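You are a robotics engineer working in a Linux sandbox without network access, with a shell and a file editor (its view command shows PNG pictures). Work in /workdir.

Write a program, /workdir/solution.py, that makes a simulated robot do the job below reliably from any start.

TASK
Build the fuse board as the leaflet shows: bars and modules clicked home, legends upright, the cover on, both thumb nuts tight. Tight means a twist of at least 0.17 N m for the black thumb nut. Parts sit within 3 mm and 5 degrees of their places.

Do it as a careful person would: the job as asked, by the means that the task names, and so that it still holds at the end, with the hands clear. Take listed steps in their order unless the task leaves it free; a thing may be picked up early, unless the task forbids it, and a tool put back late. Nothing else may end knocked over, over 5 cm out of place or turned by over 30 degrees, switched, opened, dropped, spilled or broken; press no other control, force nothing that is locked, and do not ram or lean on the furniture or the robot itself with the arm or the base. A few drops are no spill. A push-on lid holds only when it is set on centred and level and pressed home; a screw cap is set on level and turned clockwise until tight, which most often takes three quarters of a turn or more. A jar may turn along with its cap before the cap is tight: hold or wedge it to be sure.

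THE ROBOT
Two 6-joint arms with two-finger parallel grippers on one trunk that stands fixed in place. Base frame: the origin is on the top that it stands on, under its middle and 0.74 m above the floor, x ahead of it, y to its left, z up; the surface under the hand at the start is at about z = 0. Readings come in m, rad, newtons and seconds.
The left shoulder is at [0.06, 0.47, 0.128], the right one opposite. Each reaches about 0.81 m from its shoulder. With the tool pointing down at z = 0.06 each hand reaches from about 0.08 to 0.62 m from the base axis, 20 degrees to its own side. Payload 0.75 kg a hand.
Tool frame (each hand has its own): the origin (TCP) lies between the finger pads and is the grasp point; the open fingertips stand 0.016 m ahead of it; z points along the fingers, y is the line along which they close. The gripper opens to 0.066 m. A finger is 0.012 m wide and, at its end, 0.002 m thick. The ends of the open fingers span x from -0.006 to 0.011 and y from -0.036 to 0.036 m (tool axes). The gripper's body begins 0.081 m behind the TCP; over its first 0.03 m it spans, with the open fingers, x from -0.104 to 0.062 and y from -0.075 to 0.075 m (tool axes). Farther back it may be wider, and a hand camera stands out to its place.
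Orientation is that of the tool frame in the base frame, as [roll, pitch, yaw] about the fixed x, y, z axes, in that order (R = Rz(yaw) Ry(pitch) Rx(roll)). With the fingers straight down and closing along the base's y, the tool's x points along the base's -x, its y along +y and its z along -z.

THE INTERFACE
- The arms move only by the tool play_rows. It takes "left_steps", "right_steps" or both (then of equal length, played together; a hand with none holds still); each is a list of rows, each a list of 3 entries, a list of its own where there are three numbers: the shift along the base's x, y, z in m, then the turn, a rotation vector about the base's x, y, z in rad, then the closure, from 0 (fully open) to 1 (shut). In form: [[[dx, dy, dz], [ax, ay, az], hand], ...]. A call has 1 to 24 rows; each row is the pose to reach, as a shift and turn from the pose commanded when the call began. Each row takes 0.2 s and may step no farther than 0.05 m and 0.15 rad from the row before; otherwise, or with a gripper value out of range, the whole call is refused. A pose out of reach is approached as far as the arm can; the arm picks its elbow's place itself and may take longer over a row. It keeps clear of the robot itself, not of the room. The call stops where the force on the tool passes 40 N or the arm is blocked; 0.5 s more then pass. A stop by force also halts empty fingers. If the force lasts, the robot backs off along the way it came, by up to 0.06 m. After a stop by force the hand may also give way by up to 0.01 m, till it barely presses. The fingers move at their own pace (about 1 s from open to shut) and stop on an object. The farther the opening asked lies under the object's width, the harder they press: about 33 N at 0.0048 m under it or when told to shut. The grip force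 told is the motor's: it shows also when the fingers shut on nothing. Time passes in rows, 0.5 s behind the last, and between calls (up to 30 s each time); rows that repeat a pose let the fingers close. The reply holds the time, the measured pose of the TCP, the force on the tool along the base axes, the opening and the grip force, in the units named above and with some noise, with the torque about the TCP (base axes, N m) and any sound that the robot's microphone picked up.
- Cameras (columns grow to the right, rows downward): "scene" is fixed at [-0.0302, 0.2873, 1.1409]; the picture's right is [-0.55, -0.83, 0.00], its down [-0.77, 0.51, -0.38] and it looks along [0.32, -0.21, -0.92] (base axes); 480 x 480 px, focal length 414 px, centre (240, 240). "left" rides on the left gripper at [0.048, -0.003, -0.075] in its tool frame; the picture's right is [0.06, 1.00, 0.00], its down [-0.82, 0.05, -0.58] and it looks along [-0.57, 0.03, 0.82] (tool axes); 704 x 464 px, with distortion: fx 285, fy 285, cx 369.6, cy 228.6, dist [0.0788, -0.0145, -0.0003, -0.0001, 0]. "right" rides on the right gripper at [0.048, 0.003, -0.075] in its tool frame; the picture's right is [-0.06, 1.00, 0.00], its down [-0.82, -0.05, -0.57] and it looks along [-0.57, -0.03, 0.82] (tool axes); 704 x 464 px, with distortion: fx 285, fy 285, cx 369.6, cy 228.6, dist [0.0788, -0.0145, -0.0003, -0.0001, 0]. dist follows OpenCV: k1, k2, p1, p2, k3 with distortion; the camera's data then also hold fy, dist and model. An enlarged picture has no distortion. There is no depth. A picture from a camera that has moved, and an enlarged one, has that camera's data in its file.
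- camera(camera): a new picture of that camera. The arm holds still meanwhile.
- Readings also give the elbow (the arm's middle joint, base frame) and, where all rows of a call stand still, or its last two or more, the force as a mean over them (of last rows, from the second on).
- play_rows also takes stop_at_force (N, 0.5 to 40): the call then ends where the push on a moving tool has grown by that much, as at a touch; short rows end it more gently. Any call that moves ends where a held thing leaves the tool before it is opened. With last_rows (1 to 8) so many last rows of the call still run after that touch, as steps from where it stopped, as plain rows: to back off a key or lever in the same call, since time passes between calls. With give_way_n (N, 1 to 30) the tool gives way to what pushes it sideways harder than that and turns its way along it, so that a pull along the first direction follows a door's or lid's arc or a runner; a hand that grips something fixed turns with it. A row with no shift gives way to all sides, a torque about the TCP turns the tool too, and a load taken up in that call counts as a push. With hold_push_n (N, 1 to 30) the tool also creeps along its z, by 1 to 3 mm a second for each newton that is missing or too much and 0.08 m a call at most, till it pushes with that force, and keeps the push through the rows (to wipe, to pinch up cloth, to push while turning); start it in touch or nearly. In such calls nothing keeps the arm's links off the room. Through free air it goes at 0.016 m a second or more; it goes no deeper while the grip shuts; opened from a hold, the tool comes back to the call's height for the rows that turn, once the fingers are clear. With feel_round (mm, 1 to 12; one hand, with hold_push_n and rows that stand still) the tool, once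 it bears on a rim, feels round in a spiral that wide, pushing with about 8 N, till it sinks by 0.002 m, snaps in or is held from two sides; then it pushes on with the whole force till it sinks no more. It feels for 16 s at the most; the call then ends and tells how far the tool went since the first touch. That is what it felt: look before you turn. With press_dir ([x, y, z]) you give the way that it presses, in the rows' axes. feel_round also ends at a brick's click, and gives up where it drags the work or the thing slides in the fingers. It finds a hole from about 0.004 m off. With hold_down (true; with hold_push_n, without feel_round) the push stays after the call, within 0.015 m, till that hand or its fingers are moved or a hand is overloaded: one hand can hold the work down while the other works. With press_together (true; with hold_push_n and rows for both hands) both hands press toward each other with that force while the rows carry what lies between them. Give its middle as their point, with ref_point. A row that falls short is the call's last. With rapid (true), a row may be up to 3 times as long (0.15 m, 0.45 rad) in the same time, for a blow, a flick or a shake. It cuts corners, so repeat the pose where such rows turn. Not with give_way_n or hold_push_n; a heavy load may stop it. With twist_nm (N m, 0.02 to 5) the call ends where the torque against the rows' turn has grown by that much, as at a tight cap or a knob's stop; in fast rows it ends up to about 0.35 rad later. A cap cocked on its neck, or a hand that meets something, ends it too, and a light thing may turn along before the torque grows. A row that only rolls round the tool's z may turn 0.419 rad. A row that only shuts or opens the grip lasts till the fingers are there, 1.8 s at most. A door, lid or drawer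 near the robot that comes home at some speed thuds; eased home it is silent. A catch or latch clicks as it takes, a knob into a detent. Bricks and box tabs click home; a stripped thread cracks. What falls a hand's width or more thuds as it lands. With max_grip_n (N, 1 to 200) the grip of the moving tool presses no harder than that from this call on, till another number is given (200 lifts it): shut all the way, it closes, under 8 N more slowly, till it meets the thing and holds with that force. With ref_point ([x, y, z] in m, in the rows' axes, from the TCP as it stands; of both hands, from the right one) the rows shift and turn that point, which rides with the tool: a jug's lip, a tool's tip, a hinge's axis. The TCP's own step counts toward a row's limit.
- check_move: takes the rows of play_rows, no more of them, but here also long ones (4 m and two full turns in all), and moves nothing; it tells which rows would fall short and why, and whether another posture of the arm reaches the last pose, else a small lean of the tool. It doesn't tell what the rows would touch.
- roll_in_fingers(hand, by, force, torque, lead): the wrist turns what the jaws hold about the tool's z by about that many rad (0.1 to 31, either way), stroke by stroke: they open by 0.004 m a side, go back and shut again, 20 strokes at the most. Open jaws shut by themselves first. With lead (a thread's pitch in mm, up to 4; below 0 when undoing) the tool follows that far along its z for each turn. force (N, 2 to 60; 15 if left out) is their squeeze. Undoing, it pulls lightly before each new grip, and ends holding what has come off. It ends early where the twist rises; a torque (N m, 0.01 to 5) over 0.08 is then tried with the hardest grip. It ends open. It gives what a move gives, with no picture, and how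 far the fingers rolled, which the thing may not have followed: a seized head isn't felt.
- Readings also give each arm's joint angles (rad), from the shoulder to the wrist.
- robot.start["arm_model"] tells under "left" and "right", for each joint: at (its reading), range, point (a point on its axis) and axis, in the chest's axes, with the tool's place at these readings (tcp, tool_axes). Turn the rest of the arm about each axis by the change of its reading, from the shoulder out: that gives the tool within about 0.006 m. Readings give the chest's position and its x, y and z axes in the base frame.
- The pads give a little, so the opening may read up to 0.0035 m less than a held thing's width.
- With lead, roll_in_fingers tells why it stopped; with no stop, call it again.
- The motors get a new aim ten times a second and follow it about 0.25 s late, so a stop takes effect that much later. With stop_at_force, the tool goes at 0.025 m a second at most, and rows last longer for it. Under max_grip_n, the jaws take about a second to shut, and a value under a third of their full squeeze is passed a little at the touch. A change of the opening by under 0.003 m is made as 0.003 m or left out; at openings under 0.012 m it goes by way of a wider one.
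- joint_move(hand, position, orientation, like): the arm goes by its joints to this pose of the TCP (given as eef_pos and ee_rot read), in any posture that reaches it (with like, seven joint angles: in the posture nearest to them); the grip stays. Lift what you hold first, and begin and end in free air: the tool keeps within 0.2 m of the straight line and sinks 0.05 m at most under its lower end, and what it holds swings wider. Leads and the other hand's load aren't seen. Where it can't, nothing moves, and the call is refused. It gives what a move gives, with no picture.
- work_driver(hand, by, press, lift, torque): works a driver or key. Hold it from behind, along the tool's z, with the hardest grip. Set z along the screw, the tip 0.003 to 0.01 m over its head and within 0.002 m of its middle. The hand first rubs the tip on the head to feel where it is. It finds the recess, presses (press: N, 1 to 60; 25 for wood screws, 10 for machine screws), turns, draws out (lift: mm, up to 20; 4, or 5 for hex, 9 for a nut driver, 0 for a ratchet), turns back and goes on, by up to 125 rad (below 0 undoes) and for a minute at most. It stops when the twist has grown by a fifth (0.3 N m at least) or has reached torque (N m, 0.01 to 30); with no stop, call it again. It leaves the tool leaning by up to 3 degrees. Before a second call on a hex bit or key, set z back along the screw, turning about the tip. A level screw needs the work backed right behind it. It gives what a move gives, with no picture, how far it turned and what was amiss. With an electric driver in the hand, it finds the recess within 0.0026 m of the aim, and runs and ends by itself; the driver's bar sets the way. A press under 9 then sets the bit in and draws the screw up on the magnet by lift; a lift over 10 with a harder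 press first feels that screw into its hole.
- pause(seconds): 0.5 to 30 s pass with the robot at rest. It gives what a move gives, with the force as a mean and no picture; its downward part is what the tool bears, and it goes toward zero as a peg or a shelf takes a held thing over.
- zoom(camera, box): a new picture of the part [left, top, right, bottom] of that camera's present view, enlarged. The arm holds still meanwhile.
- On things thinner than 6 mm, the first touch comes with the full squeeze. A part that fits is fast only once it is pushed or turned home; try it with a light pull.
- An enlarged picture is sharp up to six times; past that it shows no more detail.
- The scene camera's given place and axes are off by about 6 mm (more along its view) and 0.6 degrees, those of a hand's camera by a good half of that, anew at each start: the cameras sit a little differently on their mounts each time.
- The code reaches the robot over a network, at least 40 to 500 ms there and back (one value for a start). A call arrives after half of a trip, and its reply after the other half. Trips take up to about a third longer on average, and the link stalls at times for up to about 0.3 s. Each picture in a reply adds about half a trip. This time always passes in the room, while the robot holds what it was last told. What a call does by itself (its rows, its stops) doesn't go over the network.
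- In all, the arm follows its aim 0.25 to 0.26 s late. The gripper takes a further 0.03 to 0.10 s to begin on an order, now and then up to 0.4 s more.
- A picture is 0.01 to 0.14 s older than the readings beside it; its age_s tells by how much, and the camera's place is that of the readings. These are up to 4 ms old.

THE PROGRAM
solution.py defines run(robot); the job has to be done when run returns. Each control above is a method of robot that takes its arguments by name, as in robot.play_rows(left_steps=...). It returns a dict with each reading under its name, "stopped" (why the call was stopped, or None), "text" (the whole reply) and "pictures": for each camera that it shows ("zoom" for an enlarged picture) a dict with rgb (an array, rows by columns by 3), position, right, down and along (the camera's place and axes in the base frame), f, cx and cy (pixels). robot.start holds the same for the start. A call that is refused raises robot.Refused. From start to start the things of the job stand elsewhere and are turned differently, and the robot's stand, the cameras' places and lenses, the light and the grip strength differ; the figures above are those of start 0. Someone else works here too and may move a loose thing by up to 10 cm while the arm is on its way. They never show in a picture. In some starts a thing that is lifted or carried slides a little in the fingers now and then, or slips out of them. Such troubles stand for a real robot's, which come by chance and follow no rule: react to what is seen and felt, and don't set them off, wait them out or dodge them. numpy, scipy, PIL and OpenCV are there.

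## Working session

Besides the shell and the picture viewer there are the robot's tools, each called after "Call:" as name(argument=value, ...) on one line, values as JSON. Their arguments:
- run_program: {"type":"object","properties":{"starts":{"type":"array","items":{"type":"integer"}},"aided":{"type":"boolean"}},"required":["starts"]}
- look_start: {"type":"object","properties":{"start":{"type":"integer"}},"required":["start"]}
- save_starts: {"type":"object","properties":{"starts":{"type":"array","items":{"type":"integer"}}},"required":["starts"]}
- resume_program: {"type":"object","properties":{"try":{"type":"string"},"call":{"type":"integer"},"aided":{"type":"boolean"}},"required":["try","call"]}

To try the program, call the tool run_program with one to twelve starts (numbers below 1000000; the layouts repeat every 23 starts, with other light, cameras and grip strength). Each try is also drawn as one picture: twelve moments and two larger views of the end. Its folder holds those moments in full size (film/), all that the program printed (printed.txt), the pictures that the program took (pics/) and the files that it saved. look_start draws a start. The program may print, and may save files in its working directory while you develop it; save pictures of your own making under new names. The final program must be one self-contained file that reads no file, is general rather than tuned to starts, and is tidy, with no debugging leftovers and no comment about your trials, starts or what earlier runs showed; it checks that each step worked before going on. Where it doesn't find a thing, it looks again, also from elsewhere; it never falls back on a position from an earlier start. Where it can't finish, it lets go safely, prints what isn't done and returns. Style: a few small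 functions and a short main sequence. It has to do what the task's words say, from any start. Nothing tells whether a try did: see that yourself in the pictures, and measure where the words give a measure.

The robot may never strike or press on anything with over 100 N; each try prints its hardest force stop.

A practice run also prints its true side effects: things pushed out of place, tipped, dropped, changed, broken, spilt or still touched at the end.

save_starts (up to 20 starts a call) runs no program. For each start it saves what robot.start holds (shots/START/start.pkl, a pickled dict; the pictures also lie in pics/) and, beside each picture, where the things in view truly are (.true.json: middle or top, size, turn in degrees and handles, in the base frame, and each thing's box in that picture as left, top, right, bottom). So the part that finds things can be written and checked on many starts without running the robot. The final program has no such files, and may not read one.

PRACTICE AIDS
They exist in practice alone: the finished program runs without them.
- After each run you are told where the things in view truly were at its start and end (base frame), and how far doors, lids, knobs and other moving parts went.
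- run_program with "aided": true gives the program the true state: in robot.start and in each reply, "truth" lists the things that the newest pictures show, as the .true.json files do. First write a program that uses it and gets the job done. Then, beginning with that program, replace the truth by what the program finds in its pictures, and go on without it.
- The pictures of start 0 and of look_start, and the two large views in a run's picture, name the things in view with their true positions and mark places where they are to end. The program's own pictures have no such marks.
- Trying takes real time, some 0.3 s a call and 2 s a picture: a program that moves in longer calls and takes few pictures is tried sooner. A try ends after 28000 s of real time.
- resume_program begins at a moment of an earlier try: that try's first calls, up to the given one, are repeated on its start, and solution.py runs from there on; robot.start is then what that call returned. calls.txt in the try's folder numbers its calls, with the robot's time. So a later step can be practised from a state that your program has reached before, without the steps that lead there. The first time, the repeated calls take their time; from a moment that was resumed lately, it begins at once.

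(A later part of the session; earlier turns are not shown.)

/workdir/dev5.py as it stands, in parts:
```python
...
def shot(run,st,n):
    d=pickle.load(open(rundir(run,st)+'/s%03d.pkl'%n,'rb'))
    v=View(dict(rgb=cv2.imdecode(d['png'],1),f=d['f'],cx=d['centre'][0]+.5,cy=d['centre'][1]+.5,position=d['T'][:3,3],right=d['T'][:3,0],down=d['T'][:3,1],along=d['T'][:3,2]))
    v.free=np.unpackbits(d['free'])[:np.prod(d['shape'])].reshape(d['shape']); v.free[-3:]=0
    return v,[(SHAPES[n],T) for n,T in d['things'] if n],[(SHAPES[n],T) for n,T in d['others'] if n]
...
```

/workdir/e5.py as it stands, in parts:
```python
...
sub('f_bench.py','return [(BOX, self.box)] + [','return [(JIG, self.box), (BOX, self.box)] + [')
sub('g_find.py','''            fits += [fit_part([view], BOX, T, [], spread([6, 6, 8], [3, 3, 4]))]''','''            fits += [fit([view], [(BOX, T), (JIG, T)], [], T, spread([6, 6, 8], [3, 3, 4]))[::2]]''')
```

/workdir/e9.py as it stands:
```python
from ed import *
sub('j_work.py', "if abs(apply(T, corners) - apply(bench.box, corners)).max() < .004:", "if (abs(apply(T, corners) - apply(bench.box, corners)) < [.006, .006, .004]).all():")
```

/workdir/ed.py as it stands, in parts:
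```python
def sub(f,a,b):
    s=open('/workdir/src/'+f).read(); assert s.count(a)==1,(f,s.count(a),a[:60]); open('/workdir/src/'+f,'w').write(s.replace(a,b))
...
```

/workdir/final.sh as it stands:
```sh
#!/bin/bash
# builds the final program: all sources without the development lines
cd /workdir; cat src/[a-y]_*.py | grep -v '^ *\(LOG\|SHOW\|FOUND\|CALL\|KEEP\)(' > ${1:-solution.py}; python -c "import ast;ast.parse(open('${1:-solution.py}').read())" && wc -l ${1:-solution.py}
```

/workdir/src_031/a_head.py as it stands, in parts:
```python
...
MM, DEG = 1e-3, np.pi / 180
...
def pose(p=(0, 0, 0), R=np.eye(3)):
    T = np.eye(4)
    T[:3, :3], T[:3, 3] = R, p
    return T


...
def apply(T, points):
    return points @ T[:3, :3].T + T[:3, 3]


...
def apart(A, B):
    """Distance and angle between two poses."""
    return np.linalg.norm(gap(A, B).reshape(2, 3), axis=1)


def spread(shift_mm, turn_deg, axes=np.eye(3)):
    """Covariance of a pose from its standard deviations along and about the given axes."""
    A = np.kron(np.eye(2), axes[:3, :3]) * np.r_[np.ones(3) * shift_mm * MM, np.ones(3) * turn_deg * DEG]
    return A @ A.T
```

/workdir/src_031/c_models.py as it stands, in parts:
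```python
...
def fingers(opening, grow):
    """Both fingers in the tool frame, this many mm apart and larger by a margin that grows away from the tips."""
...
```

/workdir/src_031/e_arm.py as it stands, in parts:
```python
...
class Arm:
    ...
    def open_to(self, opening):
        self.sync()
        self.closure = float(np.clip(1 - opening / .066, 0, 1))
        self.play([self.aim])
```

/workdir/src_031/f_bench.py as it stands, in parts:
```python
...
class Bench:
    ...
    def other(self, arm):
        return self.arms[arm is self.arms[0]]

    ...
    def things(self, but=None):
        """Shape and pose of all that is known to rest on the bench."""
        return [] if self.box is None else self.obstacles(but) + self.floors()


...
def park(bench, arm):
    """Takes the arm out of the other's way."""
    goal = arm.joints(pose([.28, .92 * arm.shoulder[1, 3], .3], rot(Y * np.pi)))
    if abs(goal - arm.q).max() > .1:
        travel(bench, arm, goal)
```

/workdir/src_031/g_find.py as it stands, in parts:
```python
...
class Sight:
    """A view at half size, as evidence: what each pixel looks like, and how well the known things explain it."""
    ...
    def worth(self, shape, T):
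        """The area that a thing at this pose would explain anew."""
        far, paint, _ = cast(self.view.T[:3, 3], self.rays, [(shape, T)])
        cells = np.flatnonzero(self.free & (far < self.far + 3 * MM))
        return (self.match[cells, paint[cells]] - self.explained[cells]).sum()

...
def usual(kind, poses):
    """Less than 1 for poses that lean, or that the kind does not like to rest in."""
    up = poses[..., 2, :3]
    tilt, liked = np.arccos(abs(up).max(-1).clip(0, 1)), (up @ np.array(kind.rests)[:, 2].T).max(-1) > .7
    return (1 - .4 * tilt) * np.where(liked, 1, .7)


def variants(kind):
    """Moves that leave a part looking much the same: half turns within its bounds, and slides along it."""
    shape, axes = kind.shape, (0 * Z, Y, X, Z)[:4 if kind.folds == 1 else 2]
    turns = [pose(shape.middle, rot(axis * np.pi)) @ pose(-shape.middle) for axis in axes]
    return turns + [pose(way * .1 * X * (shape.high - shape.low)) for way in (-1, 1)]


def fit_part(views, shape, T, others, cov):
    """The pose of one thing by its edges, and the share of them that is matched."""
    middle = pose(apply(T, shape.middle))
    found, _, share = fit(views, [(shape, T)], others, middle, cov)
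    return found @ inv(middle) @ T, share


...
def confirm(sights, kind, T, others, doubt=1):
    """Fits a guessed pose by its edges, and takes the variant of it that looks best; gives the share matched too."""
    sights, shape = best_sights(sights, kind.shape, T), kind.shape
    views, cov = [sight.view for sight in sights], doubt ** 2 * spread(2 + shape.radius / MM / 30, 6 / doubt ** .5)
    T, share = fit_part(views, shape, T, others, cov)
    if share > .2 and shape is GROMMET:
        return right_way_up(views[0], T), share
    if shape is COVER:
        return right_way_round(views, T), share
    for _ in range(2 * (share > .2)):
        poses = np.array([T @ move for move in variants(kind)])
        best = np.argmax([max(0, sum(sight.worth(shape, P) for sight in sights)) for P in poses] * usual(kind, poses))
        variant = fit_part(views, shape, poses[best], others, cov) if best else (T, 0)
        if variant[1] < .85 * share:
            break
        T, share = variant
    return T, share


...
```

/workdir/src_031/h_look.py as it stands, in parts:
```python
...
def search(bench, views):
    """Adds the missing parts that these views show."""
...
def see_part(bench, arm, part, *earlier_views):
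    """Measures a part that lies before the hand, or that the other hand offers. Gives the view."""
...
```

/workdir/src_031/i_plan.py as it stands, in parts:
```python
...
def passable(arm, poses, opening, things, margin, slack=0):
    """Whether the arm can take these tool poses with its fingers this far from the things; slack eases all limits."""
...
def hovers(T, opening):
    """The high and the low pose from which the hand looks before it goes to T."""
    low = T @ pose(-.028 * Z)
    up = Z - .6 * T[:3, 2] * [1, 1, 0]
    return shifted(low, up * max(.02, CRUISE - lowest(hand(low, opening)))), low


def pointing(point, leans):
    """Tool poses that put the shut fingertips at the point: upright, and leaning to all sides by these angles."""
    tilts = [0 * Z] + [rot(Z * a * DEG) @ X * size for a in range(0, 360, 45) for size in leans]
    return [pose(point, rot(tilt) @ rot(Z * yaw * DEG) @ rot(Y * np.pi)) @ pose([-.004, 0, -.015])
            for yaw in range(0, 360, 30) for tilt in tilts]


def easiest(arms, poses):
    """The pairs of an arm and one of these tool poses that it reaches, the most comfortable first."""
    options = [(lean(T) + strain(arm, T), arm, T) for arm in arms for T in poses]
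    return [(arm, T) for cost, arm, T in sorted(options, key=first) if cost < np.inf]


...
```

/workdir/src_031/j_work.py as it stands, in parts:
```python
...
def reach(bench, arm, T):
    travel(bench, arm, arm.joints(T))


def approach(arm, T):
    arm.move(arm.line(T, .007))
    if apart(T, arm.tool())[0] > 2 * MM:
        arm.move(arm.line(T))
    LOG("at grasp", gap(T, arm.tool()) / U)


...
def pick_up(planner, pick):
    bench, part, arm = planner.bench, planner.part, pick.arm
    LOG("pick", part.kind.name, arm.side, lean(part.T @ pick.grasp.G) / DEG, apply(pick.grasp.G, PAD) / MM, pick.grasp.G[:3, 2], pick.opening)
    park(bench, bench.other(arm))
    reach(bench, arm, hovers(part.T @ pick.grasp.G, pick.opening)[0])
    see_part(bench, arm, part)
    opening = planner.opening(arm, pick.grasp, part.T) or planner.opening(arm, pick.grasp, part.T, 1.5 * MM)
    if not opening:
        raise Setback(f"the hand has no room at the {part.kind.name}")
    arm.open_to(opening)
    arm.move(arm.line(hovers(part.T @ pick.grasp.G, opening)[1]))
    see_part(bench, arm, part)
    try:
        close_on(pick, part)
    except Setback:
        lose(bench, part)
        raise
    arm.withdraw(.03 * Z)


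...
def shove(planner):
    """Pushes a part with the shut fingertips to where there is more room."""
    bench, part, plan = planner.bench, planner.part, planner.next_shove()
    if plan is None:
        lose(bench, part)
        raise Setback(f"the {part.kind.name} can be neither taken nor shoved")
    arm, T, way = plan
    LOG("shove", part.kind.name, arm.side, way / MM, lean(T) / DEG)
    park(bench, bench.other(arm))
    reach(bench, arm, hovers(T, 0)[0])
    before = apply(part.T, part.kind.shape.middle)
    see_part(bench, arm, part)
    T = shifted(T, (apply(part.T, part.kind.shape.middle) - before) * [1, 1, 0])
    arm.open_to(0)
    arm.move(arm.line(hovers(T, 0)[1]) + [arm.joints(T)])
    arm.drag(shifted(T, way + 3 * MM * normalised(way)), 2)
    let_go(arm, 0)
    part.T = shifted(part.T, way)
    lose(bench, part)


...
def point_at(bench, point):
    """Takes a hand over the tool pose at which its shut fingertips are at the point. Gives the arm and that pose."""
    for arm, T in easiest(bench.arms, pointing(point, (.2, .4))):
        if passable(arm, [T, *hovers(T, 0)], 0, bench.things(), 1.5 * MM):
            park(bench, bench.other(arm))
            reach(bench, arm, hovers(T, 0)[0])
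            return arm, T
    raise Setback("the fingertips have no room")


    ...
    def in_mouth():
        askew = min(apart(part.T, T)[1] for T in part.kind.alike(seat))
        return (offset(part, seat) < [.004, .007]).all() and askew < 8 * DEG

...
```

View /workdir/v/a.png

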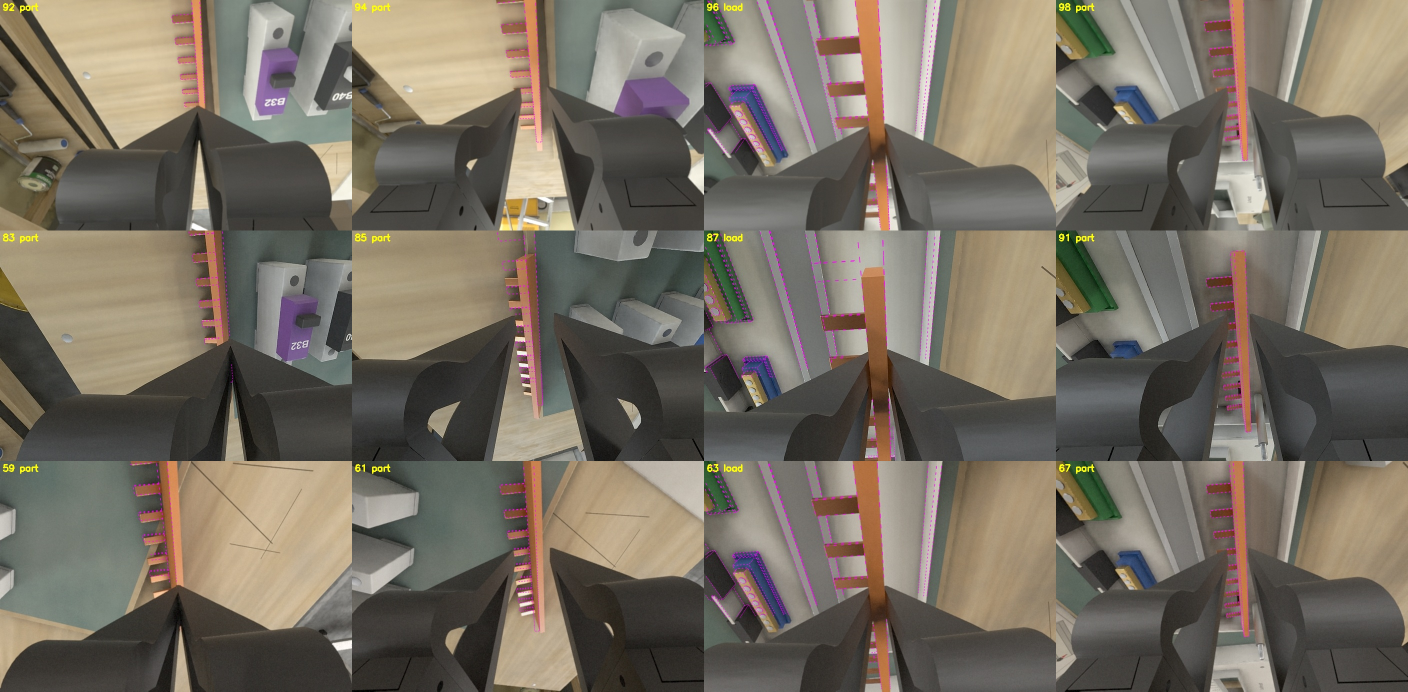

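```bash
cd /workdir && cat src/i_plan.py
```

```text
# ---------------------------------------------------------------- planning

PAD = np.array([4, 0, 10]) * MM
Pick = namedtuple("Pick", "arm grasp opening")
Move = namedtuple("Move", "pick goal seats handover", defaults=[None])


class Grasp:
    """A way to hold a part: the tool's pose G in the part's frame, the width between the pads, and how poor it is."""

    def __init__(self, G, width, cost=0):
        self.G, self.width, self.cost = G, width, cost


@lru_cache(None)
def grasps(kind):
    found, pad = [], PAD * [kind is not NUT_KIND, 1, 1]
    for axis, width, points in kind.pinches:
        for point, angle, y in itertools.product(np.array(points) * MM, range(0, 360, 10), (axis, -axis)):
            z = rot(axis * angle * DEG) @ (X if axis[2] else Z)
            R = np.array([np.cross(y, z), y, z]).T
            G = pose(point - R @ pad, R)
            if clearance(hand(G, (width + 4) * MM), [(kind.shape, np.eye(4))], MM) > .5 * MM:
                found.append(Grasp(G, width * MM, 15 * np.linalg.norm(point - np.array(points[0]) * MM)))
    return found


def lean(T):
    """The angle by which the tool points away from straight down."""
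    return np.arccos(np.clip(-T[2, 2], -1, 1))


def strain(arm, T):
    """How near to its limits the arm is at this tool pose."""
    q = arm.solve(T, .08)
    return np.inf if q is None else .3 * (((2 * q - LOWEST - HIGHEST) / (HIGHEST - LOWEST)) ** 4).sum()


def passable(arm, poses, opening, things, margin, slack=0):
    """Whether the arm can take these tool poses with its fingers this far from the things; slack eases all limits."""
    for T in poses:
        q, (tips, palm) = arm.solve(T, .02 if slack else .08), hand(T, opening)
        if (q is None or clearance([tips], things, margin) < margin - slack
                or clearance([palm, *limbs(arm, q)], things, MM) < -slack or own_room(arm, q, opening) < -2 * slack):
            return False
    return True


def hovers(T, opening):
    """The high and the low pose from which the hand looks before it goes to T."""
    low = T @ pose(-.028 * Z)
    up = Z - .6 * T[:3, 2] * [1, 1, 0]
    return shifted(low, up * max(.02, CRUISE - lowest(hand(low, opening)))), low


def pointing(point, leans):
    """Tool poses that put the shut fingertips at the point: upright, and leaning to all sides by these angles."""
    tilts = [0 * Z] + [rot(Z * a * DEG) @ X * size for a in range(0, 360, 45) for size in leans]
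    return [pose(point, rot(tilt) @ rot(Z * yaw * DEG) @ rot(Y * np.pi)) @ pose([-.004, 0, -.015])
            for yaw in range(0, 360, 30) for tilt in tilts]


def easiest(arms, poses):
    """The pairs of an arm and one of these tool poses that it reaches, the most comfortable first."""
    options = [(lean(T) + strain(arm, T), arm, T) for arm in arms for T in poses]
    return [(arm, T) for cost, arm, T in sorted(options, key=first) if cost < np.inf]


def over(bench, kind, target, height):
    """The part's pose at this height on its way to the target; a module comes at a slant, to lie close to the last."""
    return shifted(target, height * Z + kind.on_rail * bench.box[:3, 0] * (1.25 * height ** 2 + .05 * height - MM))


def release_opening(width):
    return max(.014, width + .005)


class Planner:
    """Seeks moves for one part, toward its seat, on the bench as it is now."""

    def __init__(self, bench, part, seat):
        self.bench, self.part, self.kind, self.shape, self.seat = bench, part, part.kind, part.kind.shape, seat
        self.obstacles, self.floors, self.things = bench.obstacles(part), bench.floors(), bench.things(part)
        self.targets, self.insertion, self.spots = map(lru_cache(None), (self.targets, self.insertion, self.spots))

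    def opening(self, arm, grasp, T, slack=0):
        """How wide the hand opens to take the part at pose T by this grasp, or None if it cannot."""
        tool = shifted(T, -Z * clearance([(self.shape, T)], self.floors, 0)) @ grasp.G
        if not passable(arm, [tool], grasp.width + .01, self.floors, .7 * MM, slack):
            return None
        for more, margin in ((.018, .003), (.012, .002), (.007, .001)):
            opening = min(.066, max(.015, grasp.width + more))
            high, low = hovers(tool, opening)
            way_in = [tool, tool @ pose(-.012 * Z), low, moved(low, gap(low, high) / 3), high]
            way_out = [shifted(tool, .015 * Z), shifted(tool, .04 * Z)]
            if passable(arm, way_in + way_out, opening, self.obstacles, margin, slack):
                return opening

    def picks(self, T, later=lambda arm, grasp: 0, serves=lambda arm, grasp: True):
        """The ways that serve to take the part from pose T, best first, counting what each costs later on."""
        options = [(arm, grasp) for grasp in grasps(self.kind) if lean(T @ grasp.G) < 50 * DEG
                   for arm in self.bench.arms if later(arm, grasp) < np.inf]
        costs = [grasp.cost + lean(T @ grasp.G) + strain(arm, T @ grasp.G) + later(arm, grasp)
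                 for arm, grasp in options]
        for k in np.argsort(costs + self.bench.whim * self.bench.rng.random(len(costs)))[:np.isfinite(costs).sum()]:
            opening = serves(*options[k]) and self.opening(*options[k], T)
            if opening:
                yield Pick(*options[k], opening)

    def targets(self, arm, grasp):
        """The part's right poses at the seat, each with its cost to the arm at this grasp, best first."""
        poses, steep = self.kind.alike(self.seat), lean(grasp.G) < (1 if self.kind is NUT_KIND else 31) * DEG
        costs = [1.5 * lean(grasp.G) + strain(arm, T @ grasp.G) if steep else np.inf for T in poses]
        return sorted(zip(costs, poses), key=first)

    def clear_way(self, arm, grasp, target, slack=0):
        """Whether the hand has room to bring the part to the target and to let go there."""
        way = [over(self.bench, self.kind, target, height) @ grasp.G for height in (0, .01, .03, CRUISE - target[2, 3])]
        openings = grasp.width - .003, release_opening(grasp.width)
        return all(passable(arm, way, opening, self.things, MM, slack) for opening in openings)

    def insertion(self, arm, grasp):
        """The move's end if the arm can seat the part by this grasp: a list of one pose, else of none."""
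        in_reach = (T for cost, T in self.targets(arm, grasp) if cost < np.inf)
        return next(([T] for T in in_reach if self.clear_way(arm, grasp, T)), [])

    def seat_is_free(self):
        others = [(part.kind.shape, part.T) for part in self.bench.loose(self.part)]
        return (clearance([(self.shape, shifted(self.seat, height * Z)) for height in (0, .02)], others) > MM
                and any(self.insertion(arm, grasp) for grasp in grasps(self.kind) for arm in self.bench.arms))

    def directly(self, T):
        """The move that takes the part from pose T straight to its seat, or None."""
        for pick in self.picks(T, lambda arm, grasp: self.targets(arm, grasp)[0][0], self.insertion):
            return Move(pick, self.insertion(pick.arm, pick.grasp)[0], True)

    def meeting(self, give, take):
        """A pose in the air at which the part can pass from one hand to the other, or None."""
        a, b = give.grasp.G[:3, 2], take.grasp.G[:3, 2]
        across, down, way = normalised(a - b), normalised(a + b), -Y * give.arm.sign
        R = np.array([way, -Z, np.cross(way, -Z)]).T @ np.array([across, down, np.cross(across, down)])
        middle = (give.grasp.G[:3, 3] + take.grasp.G[:3, 3]) / 2
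        poses = [pose([x, y, .15], rot(Z * yaw) @ rot(Y * tip) @ R) @ pose(-middle)
                 for x, y, yaw, tip in itertools.product((.25, .31), (-.03, .03), (0, -.4, .4), (0, -.3, .3))]
        for T in sorted(poses, key=lambda T: sum(strain(pick.arm, T @ pick.grasp.G) for pick in (give, take))):
            if all(passable(arm, [T @ grasp.G, T @ grasp.G @ pose(-.07 * Z)], opening, self.things, .015)
                   for arm, grasp, opening in (give, take)):
                return T

    def by_hands(self, T):
        """The move that takes the part from pose T and passes it to the hand that seats it, or None."""
        pairs = []
        for give in itertools.islice(self.picks(T, lambda arm, grasp: -grasp.cost), 40):
            arm = self.bench.other(give.arm)
            for grasp in grasps(self.kind):
                if abs(give.grasp.G[:3, 2] @ grasp.G[:3, 2]) < .6 and self.insertion(arm, grasp):
                    take = Pick(arm, grasp, min(.066, grasp.width + .016))
                    room = clearance(hand(give.grasp.G, give.opening), hand(grasp.G, take.opening), .014)
                    cost = grasp.cost + self.targets(arm, grasp)[0][0] + lean(T @ give.grasp.G) / 2 - 60 * room
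                    pairs += [(cost, give, take)] * int(room > .006)
        for _, give, take in sorted(pairs, key=first)[:40]:
            place = self.meeting(give, take)
            if place is not None:
                return Move(give, self.insertion(take.arm, take.grasp)[0], True, (take, place))

    def spots(self):
        """Level points of the bench with room for the part: the roomiest, and those on its way, first."""
        heights, found = height_map(self.things + trunk(self.bench.arms[0])), []
        levels = [np.uint8(abs(heights - level) < 2 * MM) for level in (0, MAT_TOP)]
        room = sum(cv2.distanceTransform(level, cv2.DIST_L2, 5) for level in levels).ravel() * CELL
        spots = np.c_[np.mgrid[0:.7:CELL, -.7:.7:CELL].reshape(2, -1).T, heights.ravel()]
        detour = np.linalg.norm(spots - (self.part.T + self.seat)[:3, 3] / 2, axis=1)
        merit = room.clip(0, max(.05, self.shape.radius)) - .08 * detour
        merit[(room < min(self.shape.radius, .025)) | (abs(spots[:, :2] - [.31, .03]) > [.19, .45]).any(1)] = -np.inf
        while len(found) < 8 and merit.max() > -np.inf:
            found.append(spots[merit.argmax()])
            merit[np.linalg.norm(spots - found[-1], axis=1) < .06] = -np.inf
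        return found

    def resting_places(self, arm, grasp, rests, drop=0):
        """Poses, this high over the bench and in one of these rests, at which the arm can let the part go."""
        options, rests = [], [R for R in rests if lean(pose(R=R) @ grasp.G) < 62 * DEG]
        for R, spot in itertools.product(rests, self.spots()):
            foot = pose(-R @ self.shape.middle * [1, 1, 0] + (drop - (self.shape.frame @ R[2]).min()) * Z, R)
            poses = [pose(spot, rot(Z * yaw * DEG)) @ foot for yaw in range(0, 360, 30)]
            options += enumerate(sorted(poses, key=lambda T: strain(arm, T @ grasp.G)))
        for _, T in sorted(options, key=first):
            tool, part = T @ grasp.G, [(self.shape, T)]
            way = [tool, shifted(tool, .03 * Z), shifted(tool, CRUISE * Z), tool @ pose(-.03 * Z)]
            if (passable(arm, way, min(.066, grasp.width + .012), self.things, .002)
                    and clearance(part, self.floors) > -MM and clearance(part, self.obstacles) > .008):
                yield T

    def by_the_bench(self, T, rests, onward):
        """The move that takes the part from pose T and leaves it in one of these rests, where onward finds a move."""
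        def later(arm, grasp):
            least = min(lean(pose(R=R) @ grasp.G) for R in rests)
            return 1.2 * least if least < 62 * DEG else np.inf

        moves = (Move(pick, place, False) for pick in itertools.islice(self.picks(T, later), 5)
                 for place in itertools.islice(self.resting_places(pick.arm, pick.grasp, rests), 20))
        return next((move for move in itertools.islice(moves, 30) if onward(move.goal)), None)

    def soon(self, T):
        return self.directly(T) or self.by_the_bench(T, UPRIGHT, self.directly) or self.by_hands(T)

    def next_move(self):
        """The first move on the shortest way from where the part lies to its seat, or None."""
        return self.soon(self.part.T) or self.by_the_bench(self.part.T, self.kind.rests[::-1], self.soon)

    def pushes(self, way):
        """Arms and tool poses from which the shut fingertips can shove the part by this shift."""
        part, middle = [(self.shape, self.part.T)], apply(self.part.T, self.shape.middle)
        heights = {lowest(part) + .004, np.clip(MAT_TOP + .004, lowest(part) + .004, middle[2] + .002)}
        poses = [T for z in sorted(heights) for T in pointing([*middle[:2], z], (.3, .6))]
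        for arm, inside in easiest(self.bench.arms, poses):
            backs = np.arange(.008, self.shape.radius + .03, .003)
            behind = (shifted(inside, -normalised(way) * back) for back in backs)
            for T in itertools.islice((T for T in behind if clearance(hand(T, 0), part, .002) >= .002), 1):
                if passable(arm, [T, shifted(T, way / 2), shifted(T, way), *hovers(T, 0)], 0, self.things, MM):
                    yield arm, T

    def next_shove(self):
        """The arm, its pose and the shift by which a part that cannot be taken is shoved to where it can, or None."""
        T, robot, options = self.part.T, trunk(self.bench.arms[0]), []
        ride = .003 if abs(T[2, :3]).max() > .997 else MAT_TOP
        for heading, length in itertools.product(range(0, 360, 20), (.02, .04)):
            way = rot(Z * heading * DEG) @ X * length
            halfway, after = ([(self.shape, shifted(T, way * share + ride * Z))] for share in (.5, 1))
            if clearance(halfway + after, self.things + robot, 0) >= 0:
                room, far = clearance(after, self.obstacles + robot, .04), np.linalg.norm(T[:2, 3] + way[:2] - MIDDLE)
                whim = .05 * self.bench.whim * self.bench.rng.random()
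                options.append((whim + .2 * far - room - any(self.picks(shifted(T, way))), way))
        return next(((arm, T, way) for _, way in sorted(options, key=first) for arm, T in self.pushes(way)), None)
```

```bash
cd /workdir && cat > t94.py <<'EOF'
import glob,re,numpy as np
for f in sorted(glob.glob('runs/02[1-7]_*/log.txt')+glob.glob('runs/031_*/log.txt')):
    out=[];big=False
    for l in open(f):
        m=re.search(r'#(\d+) part busbar (\S+) (\S+) \[(.*)\]',l)
        if m:
            v=np.array(m[4].split(),float); d=np.linalg.norm(v[:2]); out.append('#%s:%.0f'%(m[1],d)); big|=d>10
        elif 'pick busbar' in l: out.append('PICK')
        elif 'shove busbar' in l: out.append('SHOVE')
        elif 'load busbar' in l and out[-1]!='L': out.append('L')
        elif 'SETBACK' in l and 'busbar' in l: out.append('SB')
    if big: print(f.split('/')[1],' '.join(out))
EOF
python t94.py; ls -d runs/02[1-7]_*/log.txt runs/031_*/log.txt | wc -l
```

```text
021_start33 PICK #91:1 #92:1 L #97:11 #98:11 #99:0 #100:0 SB PICK #101:2 #102:2 #103:1 L #106:0
021_start37 PICK #72:5 SB PICK #73:17 #74:5 SB PICK #78:1 #79:12 #80:1 L #84:1
021_start41 PICK #61:36 #62:36 #63:17 #64:17 L PICK #73:17 #74:17 #75:11 #76:0 SB PICK #80:1 #81:1 #82:18 #83:18 L #90:16 #91:16 #92:1 #93:1 SB PICK #94:1 #95:1 #96:1 L #99:1 #100:1
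022_start32 SHOVE #299:2 PICK #303:1 #304:1 #305:7 #306:23 SB PICK #307:0 #308:5 #309:3 #310:31 SB PICK #311:3 #312:3 #313:4 #314:5 SB PICK #315:16 #316:12 #317:3 #318:4 SB PICK #319:11 #320:11 #321:4 #322:4 SB PICK #323:12 #324:12 #325:3 #326:3 SB PICK #327:19 #328:32 #329:0 #330:0 SB
023_start55 SHOVE #71:0 PICK #75:3 #76:2 #77:18 #78:18 L #82:19 #83:19 #84:0 #85:0 SB PICK #86:1 #87:1 #88:1 #89:1 L #92:1 #93:1
024_start48 PICK #1:2 #2:2 #3:2 #4:4 SB PICK #8:1 #9:1 #10:17 #11:2 L PICK #20:18 #21:18 #22:0 #23:0 L #26:1
031_start101 SHOVE #78:1 SHOVE #82:1 #83:1 SHOVE #87:1 #88:1 PICK #92:2 #93:2 #94:18 #95:18 L #98:21 #99:1 SB PICK #101:1 #102:1 #103:1 L #106:0
031_start78 SHOVE #73:1 PICK #77:3 #78:2 SB PICK #83:36 #84:36 #85:7 #86:2 L #91:38 #92:0 SB PICK #94:1 #95:1 #96:0 L #99:0 #100:0
031_start83 PICK #59:35 #60:4 #61:36 #62:1 L #67:37 #68:0 #69:0 SB PICK #71:1 #72:1 #73:0 L #76:0
54
```

```bash
cd /workdir && export OMP_NUM_THREADS=1; cat > t95.py <<'EOF'
from dev5 import *
cases=[(31,101,92),(31,101,94),(31,101,98),(31,78,83),(31,78,85),(31,78,91),(31,83,59),(31,83,61),(31,83,67),(23,55,75),(23,55,77),(23,55,82),(21,41,61),(21,41,63),(21,41,80),(21,41,82),(21,41,90),(31,83,71),(31,83,73)]
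for run,st,n in cases:
    v,th,ot=shot(run,st,n); shape,T=th[0]
    s=Sight(v,ot,[(shape,T)]); row=[]
    for k in (-2,-1,0,1,2):
        P=T@pose(k*.018*X); P2,share=fit_part([v],shape,P,ot,spread(2,2))
        row.append('%5.0f/%.3f/%2.0f'%(s.worth(shape,P),share,apart(P,P2)[0]/MM))
    print(run,st,n,' '.join(row))
EOF
python t95.py
```

```text
31 101 92  1199/0.311/ 1  1199/0.309/ 0  1199/0.281/ 1  1199/0.296/ 0  1173/0.282/ 1
31 101 94  1436/0.263/ 0  1508/0.279/ 0  1520/0.231/ 0  1513/0.291/ 0  1479/0.273/ 0
31 101 98  1515/0.354/ 0  2085/0.393/ 0  2151/0.430/ 0  2077/0.420/ 0  1975/0.401/ 0
31 78 83   835/0.211/ 0   870/0.224/ 1   876/0.219/ 0   876/0.226/ 0   882/0.247/ 1
31 78 85   422/0.235/ 1   298/0.207/ 1   126/0.194/ 1   129/0.193/ 1   139/0.191/ 1
31 78 91  1337/0.319/ 0  1820/0.352/ 3  2358/0.415/ 0  1761/0.353/ 0  1645/0.357/ 0
31 83 59  1413/0.206/ 2  1413/0.207/ 2  1460/0.222/ 1  1436/0.234/ 0  1301/0.243/ 1
31 83 61   802/0.204/ 1  1188/0.261/ 1  1676/0.274/ 1  1671/0.293/ 0  1655/0.221/ 0
31 83 67  1283/0.327/ 1  1757/0.364/ 0  2261/0.415/ 0  2148/0.385/ 0  2041/0.382/ 0
23 55 75   863/0.229/ 0  1287/0.287/ 0  1490/0.310/ 1  1485/0.313/ 1  1482/0.304/ 1
23 55 77  1084/0.212/ 2  1341/0.249/ 0  1371/0.273/ 0  1369/0.261/ 0  1340/0.273/ 0
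23 55 82  1164/0.308/ 0  1602/0.334/ 0  2159/0.343/ 0  1997/0.314/ 0  1887/0.298/ 0
21 41 61  1084/0.241/ 0  1185/0.268/ 0  1300/0.310/ 0  1192/0.295/ 1  1032/0.303/ 1
21 41 63  1787/0.260/ 0  1875/0.276/ 0  1879/0.287/ 0  1845/0.289/ 0  1771/0.285/ 1
21 41 80  1610/0.337/ 0  1691/0.352/ 0  1738/0.362/ 0  1608/0.344/ 0  1423/0.275/ 1
21 41 82  1563/0.295/ 1  1587/0.295/ 1  1592/0.298/ 0  1579/0.293/ 0  1466/0.274/ 0
21 41 90  2605/0.386/ 0  2875/0.376/ 0  3109/0.380/ 0  2781/0.357/ 1  2244/0.364/ 0
31 83 71  1474/0.416/ 0  1615/0.386/ 0  1721/0.394/ 0  1633/0.358/ 0  1551/0.337/ 0
31 83 73  1815/0.470/ 0  1931/0.455/ 0  2037/0.456/ 0  1978/0.420/ 0  1892/0.391/ 0
```

```bash
cd /workdir && cat > e10.py <<'EOF'
from ed import *
sub('g_find.py', """        best = np.argmax([max(0, sum(sight.worth(shape, P) for sight in sights)) for P in poses] * usual(kind, poses))
""", """        worths = np.array([max(0., sum(sight.worth(shape, P) for sight in sights)) for P in poses]) * usual(kind, poses)
        best = np.argmax(np.r_[worths[:-2], .98 * worths[-2:]])
""")
sub('g_find.py', '''"""Moves that leave a part looking much the same: half turns within its bounds, and slides along it."""''',
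 '''"""Moves that leave a part looking much the same: half turns within its bounds, and last two slides along it."""''')
sub('j_work.py', """def approach(arm, T):""", '''def hover(bench, arm, part, T, opening):
    """Takes the hand to high over the tool pose T, and measures the part between the open fingers."""
    park(bench, bench.other(arm))
    reach(bench, arm, hovers(T, opening)[0])
    if arm.opening < .02:
        arm.open_to(.04)
    see_part(bench, arm, part)


def approach(arm, T):''')
sub('j_work.py', """    park(bench, bench.other(arm))
    reach(bench, arm, hovers(part.T @ pick.grasp.G, pick.opening)[0])
    see_part(bench, arm, part)
""", """    hover(bench, arm, part, part.T @ pick.grasp.G, pick.opening)
""")
sub('j_work.py', """    park(bench, bench.other(arm))
    reach(bench, arm, hovers(T, 0)[0])
    before = apply(part.T, part.kind.shape.middle)
    see_part(bench, arm, part)
""", """    before = apply(part.T, part.kind.shape.middle)
    hover(bench, arm, part, T, 0)
""")
sub('j_work.py', """    \"\"\"Takes a hand over the tool pose at which its shut fingertips are at the point. Gives the arm and that pose.\"\"\"
    for arm, T in easiest(bench.arms, pointing(point, (.2, .4))):
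        if passable(arm, [T, *hovers(T, 0)], 0, bench.things(), 1.5 * MM):
            park(bench, bench.other(arm))
            reach(bench, arm, hovers(T, 0)[0])
            return arm, T
""", """    \"\"\"An arm, and a tool pose at which its shut fingertips are at the point.\"\"\"
    for arm, T in easiest(bench.arms, pointing(point, (.2, .4))):
        if passable(arm, [T, *hovers(T, 0)], 0, bench.things(), 1.5 * MM):
            return arm, T
""")
sub('j_work.py', """        see_part(bench, arm, part)
        if in_mouth():""", """        hover(bench, arm, part, T, 0)
        if in_mouth():""")
EOF
python e10.py; export OMP_NUM_THREADS=1; (timeout 560 python mock.py 0 2>&1 | tail -5); diff -r src_031 src | head -120
```

```text
0 sim 666 s, 383 calls, cpu 24
diff -r src_031/g_find.py src/g_find.py
197c197
<     """Moves that leave a part looking much the same: half turns within its bounds, and slides along it."""
---
>     """Moves that leave a part looking much the same: half turns within its bounds, and last two slides along it."""
253c253,254
<         best = np.argmax([max(0, sum(sight.worth(shape, P) for sight in sights)) for P in poses] * usual(kind, poses))
---
>         worths = np.array([max(0., sum(sight.worth(shape, P) for sight in sights)) for P in poses]) * usual(kind, poses)
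>         best = np.argmax(np.r_[worths[:-2], .98 * worths[-2:]])
diff -r src_031/j_work.py src/j_work.py
11a12,20
> def hover(bench, arm, part, T, opening):
>     """Takes the hand to high over the tool pose T, and measures the part between the open fingers."""
>     park(bench, bench.other(arm))
>     reach(bench, arm, hovers(T, opening)[0])
>     if arm.opening < .02:
>         arm.open_to(.04)
>     see_part(bench, arm, part)
> 
> 
42,44c51
<     park(bench, bench.other(arm))
<     reach(bench, arm, hovers(part.T @ pick.grasp.G, pick.opening)[0])
<     see_part(bench, arm, part)
---
>     hover(bench, arm, part, part.T @ pick.grasp.G, pick.opening)
96,97d102
<     park(bench, bench.other(arm))
<     reach(bench, arm, hovers(T, 0)[0])
99c104
<     see_part(bench, arm, part)
---
>     hover(bench, arm, part, T, 0)
254c259
<     """Takes a hand over the tool pose at which its shut fingertips are at the point. Gives the arm and that pose."""
---
>     """An arm, and a tool pose at which its shut fingertips are at the point."""
257,258d261
<             park(bench, bench.other(arm))
<             reach(bench, arm, hovers(T, 0)[0])
271c274
<         see_part(bench, arm, part)
---
>         hover(bench, arm, part, T, 0)
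```

```bash
cd /workdir && for s in 101 78 98; do echo "== $s"; awk '/===== 4/{f=1} /===== 6/{f=0} f' runs/031_start$s/log.txt | grep -v " cal \|force\|#.* load" | cut -c1-130 | head -42; done
```

```text
== 101
  277 c112 ===== 4 blue neutral bar 524
  277 c112 left [114.3 2.7 -5.2]
  277 c112 pick blue neutral bar left 0.00 [28.0 0.00 13.0] [0.00 0.00 -1.0] 0.03
  281 c113 #47 part blue neutral bar 0.61 0.60 [-0.18 0.72 2.7 0.38 0.17 -0.11]
  285 c115 #48 part blue neutral bar 0.55 0.57 [0.21 0.10 1.1 0.33 -0.06 0.02]
  285 c115 #49 part blue neutral bar 0.55 0.58 [0.20 0.09 1.1 0.33 -0.05 0.02]
  287 c116 at grasp [0.26 1.3 -1.4 0.08 0.12 0.05]
  289 c117 width 12.9 14.0
  297 c121 above [-1.4 0.29 -1.5 0.34 0.23 -0.15]
  298 c122 peck [0.81 0.75 1.8] [0.66 0.79 1.8 0.04 -0.05 -0.13] [-1.3 3.5 10.3]
  301 c123 REPLY play_rows None snap 
  302 c124 pushed 12 [0.05 0.57 1.9 0.02 -0.20 -0.35] True
  302 c125 REPLY play_rows None pop 
  304 c126 REPLY play_rows None snap 
  305 c127 ===== 5 green earth bar 577
  311 c129 #53 box 0.52 [-0.03 -0.35 -0.03 -0.35 0.06 0.06 0.52 0.52 -0.63 -0.06 -0.43 0.14]
  311 c129 left [85.2 -29.5 -11.4]
  311 c129 pick green earth bar left 30.0 [0.00 4.0 12.0] [0.50 -0.87 0.00] 0.03
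  317 c130 #54 part green earth bar 0.41 0.50 [-0.46 2.4 5.0 3.6 -3.4 0.05]
  317 c130 #55 part green earth bar 0.40 0.50 [-0.36 2.3 4.7 3.6 -3.4 0.06]
  322 c132 #56 part green earth bar 0.29 0.18 [0.52 -1.4 0.40 -3.3 1.8 -0.25]
  322 c132 #57 part green earth bar 0.28 0.18 [0.69 -1.5 0.07 -3.4 2.0 -0.26]
  322 c132 SETBACK the green earth bar is not where it was
  330 c136 #58 box 0.50 [-0.42 -0.24 -0.42 -0.24 0.11 0.11 -0.15 -0.16 -0.22 0.42 0.13 0.77]
  342 c140 => green earth bar [458.8 -35.4 18.6] [-0.02 0.98 -0.21] 0.39 1150.7 0.87
  342 c140 #61 search
  342 c140 left [86.4 -28.9 -9.1]
  342 c140 pick green earth bar right 12.2 [28.0 4.0 12.0] [-0.00 -1.0 0.00] 0.04
  351 c141 #62 part green earth bar 0.48 0.89 [-0.44 -0.31 0.15 -1.4 0.09 -0.21]
  355 c143 #63 part green earth bar 0.48 0.90 [0.17 0.01 -3.0 -2.2 2.6 0.49]
  357 c144 at grasp [-0.26 -0.59 -0.02 0.30 -0.03 0.11]
  359 c145 width 23.4 24.0
  360 c146 hand over [323.4 -32.8 135.0] [-28.0 0.00 15.0] [0.17 0.00 -0.98]
  375 c151 #65 part green earth bar 0.53 0.45 [-0.94 1.5 2.1 1.3 0.89 1.7]
  375 c151 #66 part green earth bar 0.53 0.46 [-0.94 1.5 2.1 1.3 0.88 1.7]
  378 c152 #67 part green earth bar 0.53 0.44 [-0.07 -0.04 0.51 -0.36 0.00 -0.34]
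  378 c152 #68 part green earth bar 0.52 0.44 [-0.07 -0.04 0.51 -0.35 0.00 -0.34]
  380 c153 at grasp [0.30 -0.83 1.2 -0.07 -0.39 -0.05]
  381 c154 width 12.9 14.0
  401 c162 above [0.02 0.14 -0.84 0.19 0.13 0.14]
  403 c163 peck [0.25 1.1 2.8] [1.1 0.24 2.8 -0.08 -0.07 -0.09] [-0.70 1.2 10.2]
  406 c165 pushed 12 [1.2 0.83 2.1 -0.25 -0.10 -0.39] False
== 78
  306 c112 ===== 4 blue neutral bar 531
  306 c112 left [113.9 3.0 -4.5]
  306 c112 pick blue neutral bar left 0.00 [-28.0 0.00 13.0] [0.00 0.00 -1.0] 0.03
  311 c113 #43 part blue neutral bar 0.60 0.59 [1.9 -1.2 1.8 0.27 0.01 0.03]
  311 c113 #44 part blue neutral bar 0.60 0.59 [1.9 -1.2 1.8 0.25 0.02 0.03]
  316 c115 #45 part blue neutral bar 0.56 0.58 [-0.73 1.9 0.66 0.30 -0.10 0.13]
  316 c115 #46 part blue neutral bar 0.56 0.58 [-0.72 1.9 0.66 0.31 -0.12 0.13]
  319 c116 at grasp [-0.34 0.03 0.13 0.17 0.02 -0.28]
  320 c117 width 12.9 14.0
  330 c121 above [-0.32 0.88 0.89 0.03 0.21 -0.07]
  332 c122 peck [1.5 0.98 1.6] [0.90 1.5 1.6 -0.03 0.02 0.12] [-0.70 2.0 11.2]
  335 c123 REPLY play_rows None snap 
  336 c124 pushed 12 [0.20 1.3 1.5 -0.08 -0.10 0.21] True
  340 c127 ===== 5 green earth bar 587
  340 c127 left [86.1 -29.7 -10.1]
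  340 c127 pick green earth bar left 30.0 [0.00 4.0 12.0] [0.50 -0.87 0.00] 0.04
  347 c128 #50 part green earth bar 0.39 0.64 [-1.4 1.8 2.9 2.5 -0.96 -0.00]
  347 c128 #51 part green earth bar 0.38 0.64 [-1.4 1.9 3.0 2.8 -1.1 0.00]
  352 c130 #52 part green earth bar 0.29 0.22 [1.8 -1.4 1.5 0.36 -1.2 -0.25]
  352 c130 #53 part green earth bar 0.30 0.23 [1.8 -1.4 1.5 0.37 -1.2 -0.25]
  352 c130 SETBACK the green earth bar is not where it was
  361 c134 #54 box 0.50 [-1.7 -1.6 -1.7 -1.6 -1.3 -1.3 -1.4 -1.4 0.12 0.02 0.58 0.48]
  374 c138 => green earth bar [460.5 -36.5 17.3] [-0.06 0.98 -0.21] 0.37 1184.9 0.87
  374 c138 #57 search
  374 c138 left [87.8 -29.6 -10.3]
  374 c138 pick green earth bar right 12.6 [28.0 4.0 12.0] [-0.00 -1.0 0.00] 0.03
  384 c139 #58 part green earth bar 0.41 0.85 [-1.6 0.10 1.3 -1.4 -2.2 0.09]
  389 c141 #59 part green earth bar 0.34 0.85 [0.93 -0.09 -0.81 -1.7 2.6 0.36]
  389 c141 #60 part green earth bar 0.33 0.85 [0.88 -0.12 -0.95 -2.1 3.4 0.54]
  392 c142 at grasp [-0.80 0.43 1.4 0.03 -0.22 0.18]
  393 c143 width 23.6 24.0
  395 c144 hand over [323.4 -32.8 135.0] [-28.0 0.00 15.0] [0.17 0.00 -0.98]
  411 c149 #62 part green earth bar 0.39 0.34 [-1.9 2.9 0.90 7.8 4.1 4.4]
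  411 c149 #63 part green earth bar 0.39 0.34 [-1.9 2.9 0.89 7.8 4.1 4.4]
  414 c150 #64 part green earth bar 0.50 0.44 [-0.26 -0.42 0.51 -0.34 -0.15 -0.70]
  414 c150 #65 part green earth bar 0.50 0.44 [-0.25 -0.41 0.50 -0.33 -0.15 -0.70]
  418 c152 at grasp [-1.3 -1.3 0.76 -0.08 -0.10 -0.07]
  420 c153 width 12.9 14.0
  442 c161 above [-1.3 1.2 -2.6 0.06 0.34 0.09]
  444 c162 peck [0.85 0.74 1.4] [-0.73 0.85 1.4 -0.21 0.18 0.03] [-1.5 2.4 5.0]
  446 c163 REPLY play_rows None snap 
  448 c164 pushed 12 [-0.55 1.6 0.04 0.12 0.02 -0.14] True
== 98
  284 c114 ===== 4 blue neutral bar 538
  284 c114 left [86.9 -37.7 -8.5]
  284 c114 pick blue neutral bar left 10.0 [-12.0 4.0 12.0] [0.17 -0.98 0.00] 0.04
  289 c115 #42 part blue neutral bar 0.51 0.84 [-0.00 -0.21 0.66 2.1 -1.3 -0.37]
  293 c117 #43 part blue neutral bar 0.47 0.86 [-0.08 -0.42 -0.33 1.4 -1.1 -0.07]
  296 c118 at grasp [0.27 1.3 -1.2 -0.01 0.16 -0.03]
  297 c119 width 23.0 24.0
  298 c120 hand over [303.9 40.7 131.2] [28.0 0.00 15.0] [-0.50 0.00 -0.87]
  311 c124 #46 part blue neutral bar 0.51 0.71 [1.0 -0.96 3.8 0.04 -0.36 0.02]
  313 c125 #47 part blue neutral bar 0.51 0.77 [-0.49 0.54 -0.01 0.23 0.27 0.33]
  316 c126 at grasp [-1.1 0.84 0.71 0.28 -0.15 0.30]
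  317 c127 width 12.9 14.0
  332 c134 above [-0.12 -0.91 -2.5 -0.41 0.29 -0.06]
  334 c135 peck [0.55 0.72 3.1] [0.60 -0.53 3.1 0.31 0.12 -0.18] [-3.3 -5.9 8.9]
  338 c137 pushed 12 [0.01 0.63 3.4 0.54 0.37 -0.19] False
  341 c140 left [0.00 0.00 0.00]
  349 c142 #52 part blue neutral bar 0.50 0.55 [1.7 0.49 2.9 0.49 -4.1 -0.08]
  349 c142 #53 part blue neutral bar 0.50 0.55 [1.7 0.52 2.9 0.56 -4.1 -0.06]
  349 c142 left [0.83 0.39 2.8]
  355 c145 at grasp [0.38 -0.07 1.4 -0.11 0.13 0.03]
  360 c148 pressed 16 [0.28 0.15 3.1 0.16 -0.21 0.22] False
  362 c149 REPLY play_rows None snap 
  363 c150 pressed 24 [-1.0 -0.05 2.1 0.26 -0.06 0.24] True
  367 c153 ===== 5 green earth bar 681
  367 c153 left [113.3 -2.8 -2.5]
  367 c153 pick green earth bar right 20.0 [12.0 0.00 15.0] [-0.34 0.00 -0.94] 0.03
  376 c155 #54 part green earth bar 0.55 0.59 [0.02 -3.0 -0.61 -0.50 0.16 -0.29]
  376 c155 #55 part green earth bar 0.55 0.59 [0.02 -3.0 -0.61 -0.50 0.16 -0.29]
  380 c157 #56 part green earth bar 0.00 0.02 [-0.08 0.59 0.97 0.40 0.22 0.01]
  380 c157 #57 part green earth bar 0.00 0.02 [-1.3 -1.1 0.10 0.75 -0.28 -0.14]
  380 c157 SETBACK the green earth bar is not where it was
  392 c162 #58 box 0.49 [-1.4 -1.4 -1.4 -1.4 1.3 1.3 1.2 1.2 0.84 0.59 0.80 0.55]
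  404 c166 => green earth bar [427.1 59.7 9.4] [-0.00 -0.00 1.00] 0.42 248.6 0.47
  404 c166 #61 search
  404 c166 left [65.7 79.9 -3.6]
  404 c166 pick green earth bar left 10.0 [12.0 0.00 15.0] [-0.17 0.00 -0.98] 0.02
  415 c168 #62 part green earth bar 0.47 0.54 [-0.16 0.73 0.89 0.32 0.44 -0.05]
  415 c168 #63 part green earth bar 0.47 0.54 [-0.17 0.74 0.91 0.33 0.46 -0.05]
  420 c170 #64 part green earth bar 0.43 0.53 [0.13 0.05 1.7 0.39 0.15 0.19]
  420 c170 #65 part green earth bar 0.43 0.53 [0.13 0.05 1.7 0.40 0.15 0.19]
  422 c171 at grasp [0.74 0.95 0.35 -0.08 -0.30 -0.18]
  423 c172 width 12.9 14.0
```

```bash
cd /workdir && export OMP_NUM_THREADS=1; ./final.sh && python t86.py; awk 'length>120' solution.py | wc -l; grep -n "LOG\|SHOW\|FOUND\|KEEP\|CALL\|pickle\|open(\|truth\|DEV" solution.py | head; python -m pyflakes solution.py 2>&1 | head; cp solution.py final_032.py; cp -r src src_032
```

```text
2105 solution.py
unused def run
unused local later {'arm'}
undefined set()
211 [(32, 'fetch'), (29, 'route'), (26, '__init__'), (25, 'click_in'), (23, 'best_step'), (22, 'outline')]
long []
['time.', 'print(', 'print(', 'print(']
0
python3.13: No module named pyflakes
```

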